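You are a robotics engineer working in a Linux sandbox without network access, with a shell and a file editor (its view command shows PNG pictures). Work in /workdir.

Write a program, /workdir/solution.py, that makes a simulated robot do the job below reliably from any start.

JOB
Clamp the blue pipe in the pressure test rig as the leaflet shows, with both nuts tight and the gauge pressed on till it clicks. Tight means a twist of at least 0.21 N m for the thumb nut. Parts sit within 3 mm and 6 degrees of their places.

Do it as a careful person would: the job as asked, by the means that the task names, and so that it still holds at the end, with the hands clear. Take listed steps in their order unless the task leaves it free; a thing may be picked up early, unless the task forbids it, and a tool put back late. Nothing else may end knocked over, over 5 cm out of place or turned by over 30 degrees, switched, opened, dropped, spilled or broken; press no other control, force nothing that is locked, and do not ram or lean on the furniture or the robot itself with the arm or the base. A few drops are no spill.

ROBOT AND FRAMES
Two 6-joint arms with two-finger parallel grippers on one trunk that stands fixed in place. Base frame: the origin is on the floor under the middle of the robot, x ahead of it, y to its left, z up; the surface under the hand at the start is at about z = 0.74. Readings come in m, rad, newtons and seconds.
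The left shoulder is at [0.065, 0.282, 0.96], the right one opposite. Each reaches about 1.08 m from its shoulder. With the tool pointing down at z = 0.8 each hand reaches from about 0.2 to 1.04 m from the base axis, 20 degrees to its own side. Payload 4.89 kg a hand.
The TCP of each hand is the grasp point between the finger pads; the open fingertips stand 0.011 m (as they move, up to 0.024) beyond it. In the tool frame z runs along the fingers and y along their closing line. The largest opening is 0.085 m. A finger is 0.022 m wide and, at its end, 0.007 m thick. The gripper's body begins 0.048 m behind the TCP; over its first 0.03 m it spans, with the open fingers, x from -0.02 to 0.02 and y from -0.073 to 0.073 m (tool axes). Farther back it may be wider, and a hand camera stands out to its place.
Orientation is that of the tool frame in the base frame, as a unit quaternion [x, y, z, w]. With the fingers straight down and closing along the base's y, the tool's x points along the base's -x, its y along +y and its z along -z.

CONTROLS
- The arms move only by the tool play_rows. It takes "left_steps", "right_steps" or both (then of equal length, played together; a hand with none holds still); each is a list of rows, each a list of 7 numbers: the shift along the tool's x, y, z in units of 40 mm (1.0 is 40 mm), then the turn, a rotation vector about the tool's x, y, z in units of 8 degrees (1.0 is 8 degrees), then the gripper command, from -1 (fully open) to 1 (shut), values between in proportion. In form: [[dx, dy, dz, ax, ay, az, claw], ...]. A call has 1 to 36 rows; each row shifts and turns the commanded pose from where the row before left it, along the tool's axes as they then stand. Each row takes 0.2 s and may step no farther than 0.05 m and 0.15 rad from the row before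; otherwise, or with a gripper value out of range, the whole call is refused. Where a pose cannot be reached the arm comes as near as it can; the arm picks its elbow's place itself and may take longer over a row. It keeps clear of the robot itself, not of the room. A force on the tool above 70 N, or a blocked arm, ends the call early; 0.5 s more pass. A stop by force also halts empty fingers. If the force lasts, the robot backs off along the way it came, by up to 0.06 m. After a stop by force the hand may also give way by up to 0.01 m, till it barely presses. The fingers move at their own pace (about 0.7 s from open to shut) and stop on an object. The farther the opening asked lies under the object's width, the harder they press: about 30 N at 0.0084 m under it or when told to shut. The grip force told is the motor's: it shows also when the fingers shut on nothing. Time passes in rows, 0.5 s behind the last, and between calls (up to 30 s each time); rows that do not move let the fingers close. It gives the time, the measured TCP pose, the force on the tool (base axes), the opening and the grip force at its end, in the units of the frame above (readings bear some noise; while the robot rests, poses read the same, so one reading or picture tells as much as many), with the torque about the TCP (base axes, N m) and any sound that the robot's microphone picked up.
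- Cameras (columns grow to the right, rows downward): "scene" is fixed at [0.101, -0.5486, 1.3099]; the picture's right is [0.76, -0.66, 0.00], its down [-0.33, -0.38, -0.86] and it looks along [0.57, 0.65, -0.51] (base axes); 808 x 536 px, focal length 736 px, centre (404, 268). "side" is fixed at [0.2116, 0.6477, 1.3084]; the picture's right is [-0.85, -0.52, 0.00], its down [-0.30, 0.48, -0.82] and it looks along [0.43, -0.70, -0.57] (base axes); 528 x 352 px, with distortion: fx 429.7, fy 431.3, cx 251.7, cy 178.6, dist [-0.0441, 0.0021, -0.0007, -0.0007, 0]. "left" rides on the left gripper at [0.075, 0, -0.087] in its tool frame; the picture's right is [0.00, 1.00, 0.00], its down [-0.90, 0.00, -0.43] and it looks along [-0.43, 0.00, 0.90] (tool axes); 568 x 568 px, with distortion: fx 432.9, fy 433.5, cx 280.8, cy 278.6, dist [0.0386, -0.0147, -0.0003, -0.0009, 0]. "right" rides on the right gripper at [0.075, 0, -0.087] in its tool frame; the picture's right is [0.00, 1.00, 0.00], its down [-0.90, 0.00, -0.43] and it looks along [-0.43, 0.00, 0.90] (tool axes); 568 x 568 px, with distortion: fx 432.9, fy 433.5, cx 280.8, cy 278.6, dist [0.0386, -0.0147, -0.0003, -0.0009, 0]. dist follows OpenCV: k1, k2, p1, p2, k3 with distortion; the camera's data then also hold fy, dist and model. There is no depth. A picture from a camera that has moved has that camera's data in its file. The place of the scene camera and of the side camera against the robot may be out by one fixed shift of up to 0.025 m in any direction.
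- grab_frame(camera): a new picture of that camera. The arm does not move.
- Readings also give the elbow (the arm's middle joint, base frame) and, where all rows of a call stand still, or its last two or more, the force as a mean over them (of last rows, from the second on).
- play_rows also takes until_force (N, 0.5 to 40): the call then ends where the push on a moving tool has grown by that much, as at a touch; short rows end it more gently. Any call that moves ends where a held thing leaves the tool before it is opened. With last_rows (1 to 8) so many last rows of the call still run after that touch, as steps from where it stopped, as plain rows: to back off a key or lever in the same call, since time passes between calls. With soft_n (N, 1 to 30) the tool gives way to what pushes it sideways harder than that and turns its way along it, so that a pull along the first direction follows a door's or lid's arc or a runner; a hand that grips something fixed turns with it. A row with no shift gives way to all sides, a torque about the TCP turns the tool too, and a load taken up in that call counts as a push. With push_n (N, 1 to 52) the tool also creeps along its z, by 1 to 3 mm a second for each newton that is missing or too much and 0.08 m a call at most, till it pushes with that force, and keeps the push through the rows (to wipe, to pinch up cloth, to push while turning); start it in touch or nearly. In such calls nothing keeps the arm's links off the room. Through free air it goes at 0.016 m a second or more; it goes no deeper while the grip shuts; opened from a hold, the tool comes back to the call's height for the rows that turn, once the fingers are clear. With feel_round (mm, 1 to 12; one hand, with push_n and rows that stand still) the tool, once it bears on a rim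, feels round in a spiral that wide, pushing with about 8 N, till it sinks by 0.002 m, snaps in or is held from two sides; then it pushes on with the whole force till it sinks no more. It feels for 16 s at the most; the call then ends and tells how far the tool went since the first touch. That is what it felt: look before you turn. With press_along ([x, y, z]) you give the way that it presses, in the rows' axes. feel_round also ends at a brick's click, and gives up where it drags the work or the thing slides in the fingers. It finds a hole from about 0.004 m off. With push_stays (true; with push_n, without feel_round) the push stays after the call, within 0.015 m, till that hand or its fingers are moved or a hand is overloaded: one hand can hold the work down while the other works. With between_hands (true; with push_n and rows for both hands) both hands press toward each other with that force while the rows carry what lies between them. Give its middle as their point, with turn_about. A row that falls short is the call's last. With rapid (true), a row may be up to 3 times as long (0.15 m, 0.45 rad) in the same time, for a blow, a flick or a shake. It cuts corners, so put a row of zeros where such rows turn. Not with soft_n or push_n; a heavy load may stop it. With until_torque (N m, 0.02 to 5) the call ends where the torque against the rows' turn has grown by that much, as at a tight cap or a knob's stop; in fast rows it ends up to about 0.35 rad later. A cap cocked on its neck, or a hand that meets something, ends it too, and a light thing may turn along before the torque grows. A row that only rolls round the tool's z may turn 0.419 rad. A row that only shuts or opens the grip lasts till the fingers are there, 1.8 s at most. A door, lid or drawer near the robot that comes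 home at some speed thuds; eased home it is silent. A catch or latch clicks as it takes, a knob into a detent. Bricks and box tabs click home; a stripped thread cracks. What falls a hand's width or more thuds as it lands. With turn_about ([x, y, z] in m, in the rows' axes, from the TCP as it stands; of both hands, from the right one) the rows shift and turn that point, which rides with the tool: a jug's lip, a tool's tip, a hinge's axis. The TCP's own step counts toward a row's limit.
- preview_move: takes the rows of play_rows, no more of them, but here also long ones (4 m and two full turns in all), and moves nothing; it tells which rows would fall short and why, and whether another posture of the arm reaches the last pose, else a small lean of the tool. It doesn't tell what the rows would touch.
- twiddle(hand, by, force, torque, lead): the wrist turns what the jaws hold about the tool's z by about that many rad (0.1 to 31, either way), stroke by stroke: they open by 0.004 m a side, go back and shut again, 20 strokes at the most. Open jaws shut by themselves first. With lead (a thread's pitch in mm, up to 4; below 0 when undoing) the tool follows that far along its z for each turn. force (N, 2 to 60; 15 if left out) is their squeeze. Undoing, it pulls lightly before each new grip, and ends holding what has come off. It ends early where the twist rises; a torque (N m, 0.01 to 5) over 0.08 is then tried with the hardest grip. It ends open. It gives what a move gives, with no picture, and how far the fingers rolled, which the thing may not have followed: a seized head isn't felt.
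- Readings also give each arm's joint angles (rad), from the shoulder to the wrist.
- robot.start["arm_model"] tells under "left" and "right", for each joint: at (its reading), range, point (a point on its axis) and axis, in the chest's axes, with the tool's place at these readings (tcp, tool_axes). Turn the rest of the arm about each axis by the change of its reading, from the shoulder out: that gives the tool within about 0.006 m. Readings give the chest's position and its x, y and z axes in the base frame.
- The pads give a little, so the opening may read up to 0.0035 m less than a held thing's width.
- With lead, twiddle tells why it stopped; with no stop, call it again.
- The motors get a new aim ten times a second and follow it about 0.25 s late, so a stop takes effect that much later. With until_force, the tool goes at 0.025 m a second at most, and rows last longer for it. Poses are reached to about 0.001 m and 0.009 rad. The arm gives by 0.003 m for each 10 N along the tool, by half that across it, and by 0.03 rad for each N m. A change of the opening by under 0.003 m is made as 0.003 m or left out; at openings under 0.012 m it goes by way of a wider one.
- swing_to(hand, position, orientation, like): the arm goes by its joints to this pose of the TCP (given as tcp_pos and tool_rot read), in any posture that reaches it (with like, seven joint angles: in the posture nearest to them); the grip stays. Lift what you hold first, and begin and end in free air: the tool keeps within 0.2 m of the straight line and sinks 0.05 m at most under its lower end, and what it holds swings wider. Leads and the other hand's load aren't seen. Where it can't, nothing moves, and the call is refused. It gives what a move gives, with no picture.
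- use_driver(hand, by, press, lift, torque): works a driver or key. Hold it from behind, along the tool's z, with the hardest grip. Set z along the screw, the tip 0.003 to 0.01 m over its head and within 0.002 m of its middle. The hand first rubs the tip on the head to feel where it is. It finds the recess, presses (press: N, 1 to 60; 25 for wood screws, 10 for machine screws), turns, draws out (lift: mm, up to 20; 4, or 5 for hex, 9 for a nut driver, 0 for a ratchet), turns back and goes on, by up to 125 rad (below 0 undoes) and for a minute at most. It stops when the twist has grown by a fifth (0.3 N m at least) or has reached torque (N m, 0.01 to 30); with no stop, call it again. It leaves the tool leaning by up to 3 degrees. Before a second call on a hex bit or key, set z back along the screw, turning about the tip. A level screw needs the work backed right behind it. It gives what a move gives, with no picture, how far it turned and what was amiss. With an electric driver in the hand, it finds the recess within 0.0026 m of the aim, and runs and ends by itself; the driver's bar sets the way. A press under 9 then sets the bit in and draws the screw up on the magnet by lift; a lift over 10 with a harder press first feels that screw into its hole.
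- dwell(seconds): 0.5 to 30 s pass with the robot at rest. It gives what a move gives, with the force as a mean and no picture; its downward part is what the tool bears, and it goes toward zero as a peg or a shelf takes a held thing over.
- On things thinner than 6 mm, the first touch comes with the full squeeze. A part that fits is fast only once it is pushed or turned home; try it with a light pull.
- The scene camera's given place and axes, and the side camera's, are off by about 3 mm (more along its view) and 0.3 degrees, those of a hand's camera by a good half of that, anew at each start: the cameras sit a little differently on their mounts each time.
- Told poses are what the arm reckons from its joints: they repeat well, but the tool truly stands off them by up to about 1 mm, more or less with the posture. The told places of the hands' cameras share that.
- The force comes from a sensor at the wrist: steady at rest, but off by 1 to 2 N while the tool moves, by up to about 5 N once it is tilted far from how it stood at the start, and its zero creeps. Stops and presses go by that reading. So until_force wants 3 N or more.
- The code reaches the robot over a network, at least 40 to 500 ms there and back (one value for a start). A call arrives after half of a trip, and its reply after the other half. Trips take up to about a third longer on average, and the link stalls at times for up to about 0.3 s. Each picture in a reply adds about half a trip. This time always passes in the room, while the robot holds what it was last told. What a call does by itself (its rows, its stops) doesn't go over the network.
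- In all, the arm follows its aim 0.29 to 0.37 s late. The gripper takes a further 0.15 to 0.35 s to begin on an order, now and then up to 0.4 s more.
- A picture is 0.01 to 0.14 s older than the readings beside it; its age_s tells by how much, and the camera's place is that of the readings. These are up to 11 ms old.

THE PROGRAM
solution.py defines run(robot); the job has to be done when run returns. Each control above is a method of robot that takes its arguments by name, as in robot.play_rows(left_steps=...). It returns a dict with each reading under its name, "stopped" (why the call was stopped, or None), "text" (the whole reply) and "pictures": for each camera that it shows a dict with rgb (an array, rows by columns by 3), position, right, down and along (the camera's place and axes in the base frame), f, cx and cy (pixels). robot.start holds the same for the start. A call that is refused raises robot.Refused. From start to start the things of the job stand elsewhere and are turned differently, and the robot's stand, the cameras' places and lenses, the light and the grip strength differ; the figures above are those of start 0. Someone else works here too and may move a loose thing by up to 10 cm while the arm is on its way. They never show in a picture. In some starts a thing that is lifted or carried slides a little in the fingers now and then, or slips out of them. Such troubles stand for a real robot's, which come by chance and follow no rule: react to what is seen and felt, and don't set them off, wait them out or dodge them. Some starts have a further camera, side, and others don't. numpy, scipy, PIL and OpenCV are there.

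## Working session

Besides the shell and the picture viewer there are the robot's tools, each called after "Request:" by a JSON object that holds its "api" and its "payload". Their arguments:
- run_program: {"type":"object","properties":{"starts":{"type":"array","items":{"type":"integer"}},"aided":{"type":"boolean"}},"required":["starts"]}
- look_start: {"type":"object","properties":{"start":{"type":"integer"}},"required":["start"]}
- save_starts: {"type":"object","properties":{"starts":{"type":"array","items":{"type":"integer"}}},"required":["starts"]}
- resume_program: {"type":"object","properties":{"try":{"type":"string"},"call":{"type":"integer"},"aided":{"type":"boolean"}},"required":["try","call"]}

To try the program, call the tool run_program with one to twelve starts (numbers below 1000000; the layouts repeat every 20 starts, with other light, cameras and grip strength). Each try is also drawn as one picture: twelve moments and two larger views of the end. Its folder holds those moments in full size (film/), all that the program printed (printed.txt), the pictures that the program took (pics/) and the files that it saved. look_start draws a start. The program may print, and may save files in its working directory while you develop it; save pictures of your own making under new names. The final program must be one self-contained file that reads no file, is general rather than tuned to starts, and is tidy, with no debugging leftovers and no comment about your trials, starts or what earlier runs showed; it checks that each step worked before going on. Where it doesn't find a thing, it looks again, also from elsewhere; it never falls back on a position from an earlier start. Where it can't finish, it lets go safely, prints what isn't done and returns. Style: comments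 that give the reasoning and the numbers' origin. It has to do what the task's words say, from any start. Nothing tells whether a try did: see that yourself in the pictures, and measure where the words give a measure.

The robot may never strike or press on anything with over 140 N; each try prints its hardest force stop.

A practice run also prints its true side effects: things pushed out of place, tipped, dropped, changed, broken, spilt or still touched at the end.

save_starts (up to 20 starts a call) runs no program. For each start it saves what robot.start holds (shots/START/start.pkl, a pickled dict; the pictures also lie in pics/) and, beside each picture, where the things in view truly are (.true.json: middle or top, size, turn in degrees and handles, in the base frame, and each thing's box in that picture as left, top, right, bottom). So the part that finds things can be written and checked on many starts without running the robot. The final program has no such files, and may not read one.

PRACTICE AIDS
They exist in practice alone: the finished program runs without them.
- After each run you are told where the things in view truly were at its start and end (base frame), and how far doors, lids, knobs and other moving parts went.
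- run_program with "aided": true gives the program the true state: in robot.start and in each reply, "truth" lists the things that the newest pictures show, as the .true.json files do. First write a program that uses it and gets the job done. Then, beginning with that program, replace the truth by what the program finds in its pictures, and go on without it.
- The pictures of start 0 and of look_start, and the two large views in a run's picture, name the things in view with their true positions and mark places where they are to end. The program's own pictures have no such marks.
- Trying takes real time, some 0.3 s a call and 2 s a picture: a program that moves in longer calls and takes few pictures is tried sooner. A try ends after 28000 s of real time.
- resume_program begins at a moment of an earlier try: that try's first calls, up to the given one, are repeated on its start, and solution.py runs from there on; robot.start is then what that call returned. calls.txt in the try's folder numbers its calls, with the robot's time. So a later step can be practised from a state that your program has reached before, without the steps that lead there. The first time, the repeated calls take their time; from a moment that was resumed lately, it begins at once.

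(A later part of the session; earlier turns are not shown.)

View /workdir/tmp/a.png

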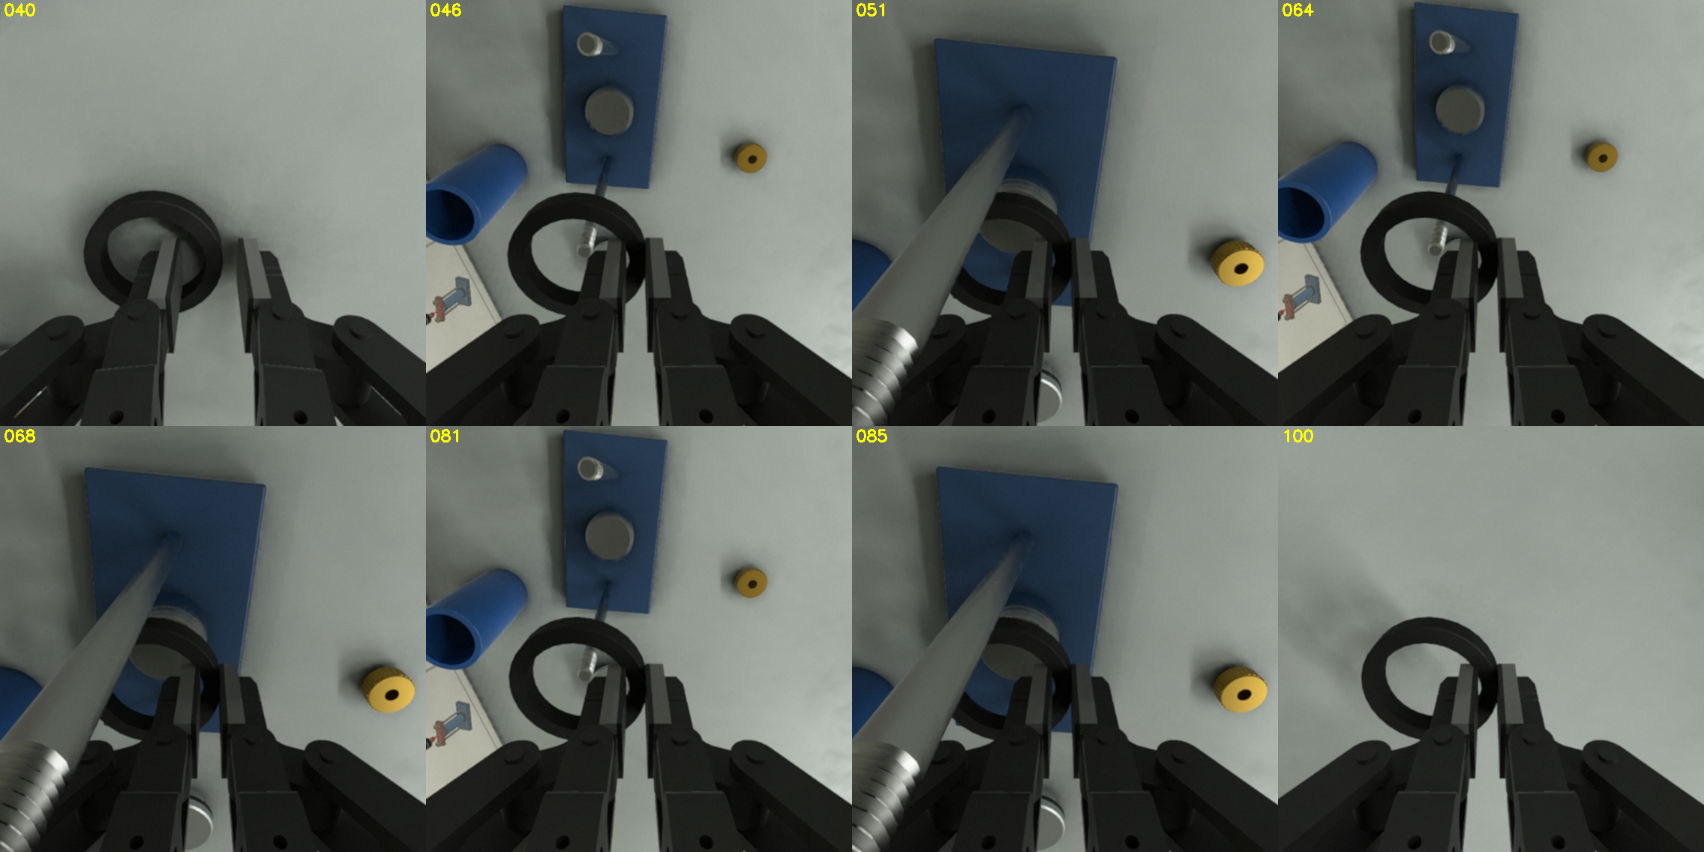

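Request:
{"api": "run_program", "payload": {"starts": [122,123,124,125,126,127,128,129,130,131,132,133]}}

```text
start 122: the program ran to its end; ended at 1233 s after 449 calls; force stops 0; side effects: none; picture: runs/054_start122/film.png
truly, at the start (base frame, m): pipe test base middle [0.356, -0.051, 0.83], turned -111.0 degrees; seal ring middle [0.459, 0.386, 0.745], turned -108.0 degrees; water pipe middle [0.525, 0.291, 0.795], turned 38.0 degrees; end plug middle [0.585, 0.094, 0.766], turned -134.0 degrees; clamp bar middle [0.695, -0.11, 0.746], turned 110.0 degrees; thumb nut middle [0.586, 0.166, 0.747], turned -105.0 degrees; thumb nut middle [0.589, -0.279, 0.747], turned 28.0 degrees; pressure gauge middle [0.555, -0.028, 0.765], turned 82.0 degrees; gauge holder middle [0.61, -0.21, 0.751], turned -90.0 degrees; leaflet middle [0.835, 0.197, 0.873], turned -85.0 degrees
truly, at the end (base frame, m): pipe test base middle [0.356, -0.051, 0.83], turned -111.0 degrees; seal ring middle [0.356, -0.052, 0.763], turned 122.0 degrees; water pipe middle [0.355, -0.051, 0.823], turned -28.0 degrees; end plug middle [0.355, -0.051, 0.89], turned -155.0 degrees; clamp bar middle [0.356, -0.051, 0.894], turned -111.0 degrees; thumb nut middle [0.372, -0.007, 0.907], turned -116.0 degrees; thumb nut middle [0.339, -0.095, 0.907], turned -35.0 degrees; pressure gauge middle [0.355, -0.051, 0.925], turned 100.0 degrees
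The nut 1 fell out of the fingers.
Trying again: the nut has slipped.
The pipe is clamped, both nuts are tight and the gauge has clicked on.

start 123: the program ran to its end; ended at 875 s after 345 calls; force stops 0; side effects: none; picture: runs/054_start123/film.png
truly, at the start (base frame, m): pipe test base middle [0.627, -0.067, 0.83], turned -155.0 degrees; seal ring middle [0.714, 0.206, 0.745], turned -12.0 degrees; water pipe middle [0.514, 0.137, 0.795], turned 59.0 degrees; end plug middle [0.712, 0.356, 0.766], turned 28.0 degrees; clamp bar middle [0.419, -0.077, 0.746], turned 56.0 degrees; thumb nut middle [0.731, -0.268, 0.747], turned -147.0 degrees; thumb nut middle [0.617, -0.375, 0.747], turned 110.0 degrees; pressure gauge middle [0.637, -0.189, 0.765], turned 1.0 degrees; gauge holder middle [0.66, -0.31, 0.751], turned -90.0 degrees; leaflet middle [0.876, 0.052, 0.873], turned -94.0 degrees
truly, at the end (base frame, m): pipe test base middle [0.627, -0.067, 0.83], turned -155.0 degrees; seal ring middle [0.627, -0.067, 0.763], turned 15.0 degrees; water pipe middle [0.627, -0.066, 0.823], turned 66.0 degrees; end plug middle [0.627, -0.066, 0.89], turned -16.0 degrees; clamp bar middle [0.627, -0.067, 0.894], turned -155.0 degrees; thumb nut middle [0.585, -0.087, 0.907], turned -120.0 degrees; thumb nut middle [0.67, -0.047, 0.907], turned 62.0 degrees; pressure gauge middle [0.627, -0.066, 0.925], turned 12.0 degrees; gauge holder middle [0.66, -0.31, 0.751], turned -90.0 degrees
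The pipe is clamped, both nuts are tight and the gauge has clicked on.

start 124: the program ran to its end; ended at 898 s after 324 calls; force stops 0; side effects: none; picture: runs/054_start124/film.png
truly, at the start (base frame, m): pipe test base middle [0.631, 0.024, 0.83], turned 103.0 degrees; seal ring middle [0.661, 0.34, 0.745], turned -122.0 degrees; water pipe middle [0.605, 0.226, 0.795], turned 76.0 degrees; end plug middle [0.426, 0.235, 0.766], turned -83.0 degrees; clamp bar middle [0.52, -0.321, 0.746], turned 140.0 degrees; thumb nut middle [0.545, -0.097, 0.747], turned 66.0 degrees; thumb nut middle [0.764, -0.408, 0.747], turned -67.0 degrees; pressure gauge middle [0.668, -0.178, 0.765], turned -18.0 degrees; gauge holder middle [0.66, -0.31, 0.751], turned -90.0 degrees; leaflet middle [0.891, 0.012, 0.873], turned -90.0 degrees
truly, at the end (base frame, m): pipe test base middle [0.631, 0.024, 0.83], turned 103.0 degrees; seal ring middle [0.63, 0.023, 0.763], turned 149.0 degrees; water pipe middle [0.631, 0.023, 0.823], turned 49.0 degrees; end plug middle [0.63, 0.023, 0.89], turned -101.0 degrees; clamp bar middle [0.63, 0.024, 0.894], turned -77.0 degrees; thumb nut middle [0.62, 0.069, 0.907], turned 21.0 degrees; thumb nut middle [0.641, -0.022, 0.907], turned -4.0 degrees; pressure gauge middle [0.63, 0.023, 0.925], turned 6.0 degrees; gauge holder middle [0.66, -0.31, 0.751], turned -90.0 degrees
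The pipe is clamped, both nuts are tight and the gauge has clicked on.

start 125: the program ran to its end; ended at 913 s after 331 calls; force stops 0; side effects: none; picture: runs/054_start125/film.png
truly, at the start (base frame, m): pipe test base middle [0.488, 0.1, 0.83], turned -76.0 degrees; seal ring middle [0.456, 0.297, 0.745], turned 6.0 degrees; water pipe middle [0.657, 0.257, 0.795], turned 153.0 degrees; end plug middle [0.712, 0.415, 0.766], turned -78.0 degrees; clamp bar middle [0.467, -0.033, 0.746], turned -10.0 degrees; thumb nut middle [0.594, 0.0, 0.747], turned 60.0 degrees; thumb nut middle [0.674, 0.016, 0.747], turned -171.0 degrees; pressure gauge middle [0.498, -0.187, 0.765], turned 145.0 degrees; gauge holder middle [0.61, -0.26, 0.751], turned -90.0 degrees; pellet jar middle [0.9, 0.45, 0.787], turned -89.0 degrees; leaflet middle [0.841, 0.054, 0.873], turned -94.0 degrees; retain box middle [0.88, 0.61, 0.777], turned -96.0 degrees
truly, at the end (base frame, m): pipe test base middle [0.488, 0.1, 0.83], turned -76.0 degrees; seal ring middle [0.488, 0.1, 0.763], turned -63.0 degrees; water pipe middle [0.487, 0.1, 0.823], turned 110.0 degrees; end plug middle [0.487, 0.1, 0.89], turned -114.0 degrees; clamp bar middle [0.488, 0.101, 0.894], turned -76.0 degrees; thumb nut middle [0.477, 0.146, 0.907], turned -7.0 degrees; thumb nut middle [0.499, 0.054, 0.907], turned -167.0 degrees; pressure gauge middle [0.487, 0.1, 0.925], turned -179.0 degrees
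Trying again: the plug is not where it was.
The pipe is clamped, both nuts are tight and the gauge has clicked on.

start 126: the program ran to its end; ended at 1232 s after 468 calls; force stops 0; side effects: none; picture: runs/054_start126/film.png
truly, at the start (base frame, m): pipe test base middle [0.492, -0.36, 0.83], turned 104.0 degrees; seal ring middle [0.609, 0.182, 0.745], turned 48.0 degrees; water pipe middle [0.585, 0.075, 0.795], turned -95.0 degrees; end plug middle [0.712, 0.098, 0.766], turned 87.0 degrees; clamp bar middle [0.689, -0.195, 0.746], turned -91.0 degrees; thumb nut middle [0.741, -0.093, 0.747], turned 172.0 degrees; thumb nut middle [0.772, -0.159, 0.747], turned -93.0 degrees; pressure gauge middle [0.571, -0.18, 0.765], turned -111.0 degrees; leaflet middle [0.947, -0.052, 0.873], turned -88.0 degrees; gauge holder middle [0.71, -0.36, 0.751], turned -90.0 degrees
truly, at the end (base frame, m): pipe test base middle [0.492, -0.36, 0.83], turned 104.0 degrees; seal ring middle [0.492, -0.36, 0.763], turned -48.0 degrees; water pipe middle [0.492, -0.36, 0.823], turned -162.0 degrees; end plug middle [0.492, -0.36, 0.89], turned 65.0 degrees; clamp bar middle [0.493, -0.361, 0.894], turned 104.0 degrees; thumb nut middle [0.503, -0.406, 0.907], turned 94.0 degrees; thumb nut middle [0.481, -0.314, 0.907], turned -118.0 degrees; pressure gauge middle [0.492, -0.36, 0.925], turned -137.0 degrees
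The plug fell out of the fingers.
Trying again: the plug has slipped.
The pipe is clamped, both nuts are tight and the gauge has clicked on.

start 127: the program ran to its end; ended at 856 s after 339 calls; force stops 0; side effects: none; picture: runs/054_start127/film.png
truly, at the start (base frame, m): pipe test base middle [0.401, 0.049, 0.83], turned -164.0 degrees; seal ring middle [0.524, 0.269, 0.745], turned -50.0 degrees; water pipe middle [0.614, 0.201, 0.795], turned -74.0 degrees; end plug middle [0.569, 0.018, 0.766], turned 112.0 degrees; clamp bar middle [0.549, -0.134, 0.746], turned -63.0 degrees; thumb nut middle [0.523, 0.168, 0.747], turned 16.0 degrees; thumb nut middle [0.6, 0.126, 0.747], turned 62.0 degrees; pressure gauge middle [0.354, -0.071, 0.765], turned 124.0 degrees; gauge holder middle [0.61, -0.26, 0.751], turned -90.0 degrees; leaflet middle [0.849, -0.013, 0.873], turned -87.0 degrees
truly, at the end (base frame, m): pipe test base middle [0.401, 0.05, 0.83], turned -164.0 degrees; seal ring middle [0.401, 0.049, 0.763], turned -31.0 degrees; water pipe middle [0.401, 0.05, 0.823], turned -99.0 degrees; end plug middle [0.4, 0.05, 0.89], turned 106.0 degrees; clamp bar middle [0.401, 0.049, 0.894], turned 15.0 degrees; thumb nut middle [0.446, 0.063, 0.907], turned 15.0 degrees; thumb nut middle [0.356, 0.037, 0.907], turned -7.0 degrees; pressure gauge middle [0.4, 0.05, 0.925], turned 129.0 degrees
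The bar fell out of the fingers.
Trying again: the bar has slipped.
The pipe is clamped, both nuts are tight and the gauge has clicked on.

start 128: the program ran to its end; ended at 1182 s after 404 calls; force stops 0; side effects: none; picture: runs/054_start128/film.png
truly, at the start (base frame, m): pipe test base middle [0.683, 0.124, 0.83], turned -99.0 degrees; seal ring middle [0.634, 0.259, 0.745], turned -152.0 degrees; water pipe middle [0.443, -0.009, 0.795], turned -99.0 degrees; end plug middle [0.575, 0.116, 0.766], turned -82.0 degrees; clamp bar middle [0.542, -0.017, 0.746], turned 102.0 degrees; thumb nut middle [0.436, -0.091, 0.747], turned 53.0 degrees; thumb nut middle [0.607, -0.168, 0.747], turned -120.0 degrees; pressure gauge middle [0.743, -0.193, 0.765], turned -144.0 degrees; gauge holder middle [0.66, -0.26, 0.751], turned -90.0 degrees; leaflet middle [0.9, 0.101, 0.873], turned -88.0 degrees
truly, at the end (base frame, m): pipe test base middle [0.683, 0.124, 0.83], turned -99.0 degrees; seal ring middle [0.683, 0.123, 0.763], turned 124.0 degrees; water pipe middle [0.682, 0.124, 0.823], turned -118.0 degrees; end plug middle [0.682, 0.124, 0.89], turned -68.0 degrees; clamp bar middle [0.683, 0.123, 0.894], turned 81.0 degrees; thumb nut middle [0.69, 0.17, 0.907], turned 47.0 degrees; thumb nut middle [0.676, 0.077, 0.907], turned -125.0 degrees; pressure gauge middle [0.682, 0.124, 0.925], turned -132.0 degrees
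Trying again: the ring is not where it was.
The nut 2 fell out of the fingers.
Trying again: the nut has slipped.
The pipe is clamped, both nuts are tight and the gauge has clicked on.

start 129: the program ran to its end; ended at 1008 s after 387 calls; force stops 0; side effects: none; picture: runs/054_start129/film.png
truly, at the start (base frame, m): pipe test base middle [0.461, -0.138, 0.83], turned 125.0 degrees; seal ring middle [0.522, 0.07, 0.745], turned -95.0 degrees; water pipe middle [0.662, 0.2, 0.795], turned -121.0 degrees; end plug middle [0.609, -0.057, 0.766], turned -23.0 degrees; clamp bar middle [0.595, -0.239, 0.746], turned -82.0 degrees; thumb nut middle [0.44, -0.379, 0.747], turned -179.0 degrees; thumb nut middle [0.58, -0.126, 0.747], turned 179.0 degrees; pressure gauge middle [0.71, -0.45, 0.765], turned 63.0 degrees; gauge holder middle [0.61, -0.41, 0.751], turned -90.0 degrees; leaflet middle [0.834, -0.123, 0.873], turned -82.0 degrees
truly, at the end (base frame, m): pipe test base middle [0.461, -0.138, 0.83], turned 125.0 degrees; seal ring middle [0.46, -0.138, 0.763], turned 107.0 degrees; water pipe middle [0.46, -0.138, 0.823], turned -148.0 degrees; end plug middle [0.46, -0.137, 0.89], turned -28.0 degrees; clamp bar middle [0.461, -0.138, 0.894], turned -56.0 degrees; thumb nut middle [0.434, -0.099, 0.907], turned -157.0 degrees; thumb nut middle [0.487, -0.177, 0.907], turned 169.0 degrees; pressure gauge middle [0.46, -0.137, 0.925], turned 95.0 degrees; gauge holder middle [0.61, -0.41, 0.751], turned -90.0 degrees
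The ring fell out of the fingers.
Trying again: the ring has slipped.
The ring fell out of the fingers.
Trying again: the ring has slipped.
The pipe is clamped, both nuts are tight and the gauge has clicked on.

start 130: the program ran to its end; ended at 1104 s after 386 calls; force stops 0; side effects: none; picture: runs/054_start130/film.png
truly, at the start (base frame, m): pipe test base middle [0.512, 0.073, 0.83], turned 163.0 degrees; seal ring middle [0.461, 0.183, 0.745], turned 82.0 degrees; water pipe middle [0.311, 0.071, 0.795], turned 36.0 degrees; end plug middle [0.598, 0.322, 0.766], turned 36.0 degrees; clamp bar middle [0.572, -0.114, 0.746], turned -125.0 degrees; thumb nut middle [0.463, -0.227, 0.747], turned 79.0 degrees; thumb nut middle [0.47, -0.369, 0.747], turned 121.0 degrees; pressure gauge middle [0.421, -0.075, 0.765], turned -121.0 degrees; gauge holder middle [0.61, -0.31, 0.751], turned -90.0 degrees; leaflet middle [0.843, 0.028, 0.873], turned -88.0 degrees
truly, at the end (base frame, m): pipe test base middle [0.512, 0.073, 0.83], turned 162.0 degrees; seal ring middle [0.513, 0.073, 0.763], turned 28.0 degrees; water pipe middle [0.512, 0.073, 0.823], turned 12.0 degrees; end plug middle [0.511, 0.073, 0.89], turned 10.0 degrees; clamp bar middle [0.511, 0.073, 0.894], turned 162.0 degrees; thumb nut middle [0.467, 0.087, 0.907], turned 61.0 degrees; thumb nut middle [0.557, 0.059, 0.907], turned 147.0 degrees; pressure gauge middle [0.511, 0.073, 0.925], turned -113.0 degrees; gauge holder middle [0.61, -0.31, 0.751], turned -90.0 degrees
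The bar fell out of the fingers.
Trying again: the bar has slipped.
Trying again: the bar is not where it was.
The pipe is clamped, both nuts are tight and the gauge has clicked on.

start 131: the program ran to its end; ended at 1069 s after 416 calls; force stops 0; side effects: none; picture: runs/054_start131/film.png
truly, at the start (base frame, m): pipe test base middle [0.465, -0.028, 0.83], turned 55.0 degrees; seal ring middle [0.652, -0.073, 0.745], turned -136.0 degrees; water pipe middle [0.742, 0.256, 0.795], turned -110.0 degrees; end plug middle [0.563, 0.126, 0.766], turned 42.0 degrees; clamp bar middle [0.397, -0.212, 0.746], turned 105.0 degrees; thumb nut middle [0.494, -0.254, 0.747], turned -40.0 degrees; thumb nut middle [0.727, -0.018, 0.747], turned 25.0 degrees; pressure gauge middle [0.609, -0.243, 0.765], turned 113.0 degrees; gauge holder middle [0.66, -0.36, 0.751], turned -90.0 degrees; pellet jar middle [0.95, 0.35, 0.787], turned -89.0 degrees
truly, at the end (base frame, m): pipe test base middle [0.465, -0.028, 0.83], turned 55.0 degrees; seal ring middle [0.465, -0.028, 0.763], turned -87.0 degrees; water pipe middle [0.465, -0.027, 0.823], turned -95.0 degrees; end plug middle [0.465, -0.027, 0.89], turned 24.0 degrees; clamp bar middle [0.465, -0.028, 0.894], turned -125.0 degrees; thumb nut middle [0.438, -0.066, 0.907], turned -31.0 degrees; thumb nut middle [0.492, 0.01, 0.907], turned -45.0 degrees; pressure gauge middle [0.465, -0.027, 0.925], turned 141.0 degrees; gauge holder middle [0.66, -0.36, 0.751], turned -90.0 degrees
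The nut 2 fell out of the fingers.
Trying again: the nut has slipped.
The pipe is clamped, both nuts are tight and the gauge has clicked on.

start 132: the program ran to its end; ended at 1264 s after 480 calls; force stops 0; side effects: none; picture: runs/054_start132/film.png
truly, at the start (base frame, m): pipe test base middle [0.658, -0.011, 0.83], turned -82.0 degrees; seal ring middle [0.533, 0.02, 0.745], turned -139.0 degrees; water pipe middle [0.709, 0.126, 0.795], turned -17.0 degrees; end plug middle [0.761, -0.06, 0.766], turned 5.0 degrees; clamp bar middle [0.534, -0.267, 0.746], turned 143.0 degrees; thumb nut middle [0.827, -0.385, 0.747], turned -102.0 degrees; thumb nut middle [0.727, -0.283, 0.747], turned -90.0 degrees; pressure gauge middle [0.646, -0.183, 0.765], turned -111.0 degrees; gauge holder middle [0.71, -0.36, 0.751], turned -90.0 degrees; leaflet middle [0.928, 0.03, 0.873], turned -91.0 degrees
truly, at the end (base frame, m): pipe test base middle [0.658, -0.011, 0.83], turned -82.0 degrees; seal ring middle [0.658, -0.011, 0.763], turned -74.0 degrees; water pipe middle [0.659, -0.011, 0.823], turned -37.0 degrees; end plug middle [0.659, -0.011, 0.89], turned 2.0 degrees; clamp bar middle [0.658, -0.011, 0.894], turned -81.0 degrees; thumb nut middle [0.651, 0.035, 0.907], turned 81.0 degrees; thumb nut middle [0.665, -0.058, 0.907], turned -142.0 degrees; pressure gauge middle [0.659, -0.011, 0.925], turned -101.0 degrees
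The nut 1 fell out of the fingers.
Trying again: the nut has slipped.
The nut 1 fell out of the fingers.
Trying again: the nut has slipped.
The pipe is clamped, both nuts are tight and the gauge has clicked on.

start 133: the program ran to its end; ended at 964 s after 373 calls; force stops 0; side effects: none; picture: runs/054_start133/film.png
truly, at the start (base frame, m): pipe test base middle [0.64, 0.149, 0.83], turned 5.0 degrees; seal ring middle [0.498, 0.026, 0.745], turned -53.0 degrees; water pipe middle [0.477, 0.147, 0.795], turned 35.0 degrees; end plug middle [0.412, 0.246, 0.766], turned 76.0 degrees; clamp bar middle [0.445, -0.285, 0.746], turned -136.0 degrees; thumb nut middle [0.578, -0.061, 0.747], turned -46.0 degrees; thumb nut middle [0.736, -0.311, 0.747], turned 93.0 degrees; pressure gauge middle [0.724, -0.088, 0.765], turned -112.0 degrees; gauge holder middle [0.66, -0.31, 0.751], turned -90.0 degrees; pellet jar middle [0.95, 0.4, 0.787], turned -89.0 degrees; leaflet middle [0.898, -0.078, 0.873], turned -94.0 degrees
truly, at the end (base frame, m): pipe test base middle [0.64, 0.15, 0.83], turned 5.0 degrees; seal ring middle [0.64, 0.15, 0.763], turned -87.0 degrees; water pipe middle [0.64, 0.15, 0.823], turned 37.0 degrees; end plug middle [0.639, 0.15, 0.89], turned 83.0 degrees; clamp bar middle [0.639, 0.15, 0.894], turned -175.0 degrees; thumb nut middle [0.593, 0.145, 0.907], turned -76.0 degrees; thumb nut middle [0.687, 0.154, 0.907], turned 123.0 degrees; pressure gauge middle [0.639, 0.15, 0.925], turned -97.0 degrees; gauge holder middle [0.66, -0.31, 0.751], turned -90.0 degrees
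Trying again: the plug is not where it was.
The pipe is clamped, both nuts are tight and the gauge has clicked on.
```

View /workdir/runs/054_start132/film.png

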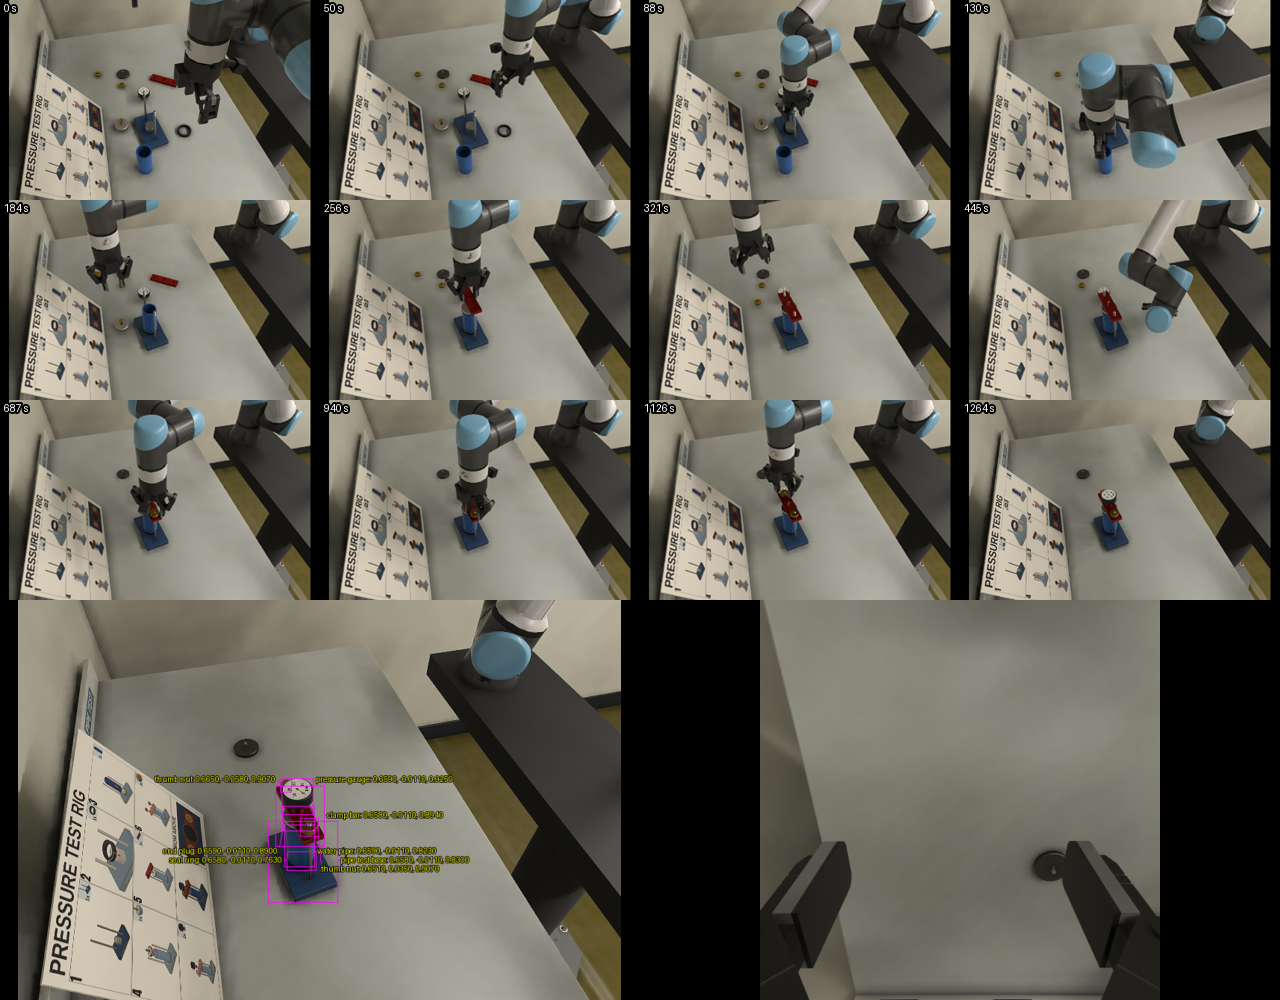

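```bash
cd /workdir && md5sum solution.py runs/052_start110/solution.py runs/054_start133/solution.py; echo "tries with drops: $(grep -l 'fell out' runs/05[24]_*/printed.txt | wc -l)"; echo "drops: $(cat runs/05[24]_*/printed.txt | grep -c 'fell out')"; echo "not where: $(grep -l 'not where' runs/05[24]_*/printed.txt | wc -l)"; echo "done: $(grep -l 'has clicked on' runs/05[24]_*/printed.txt | wc -l)"
```

```text
07f0d09e8f7eccebd201bea572868d48  solution.py
07f0d09e8f7eccebd201bea572868d48  runs/052_start110/solution.py
07f0d09e8f7eccebd201bea572868d48  runs/054_start133/solution.py
tries with drops: 11
drops: 17
not where: 6
done: 24
```

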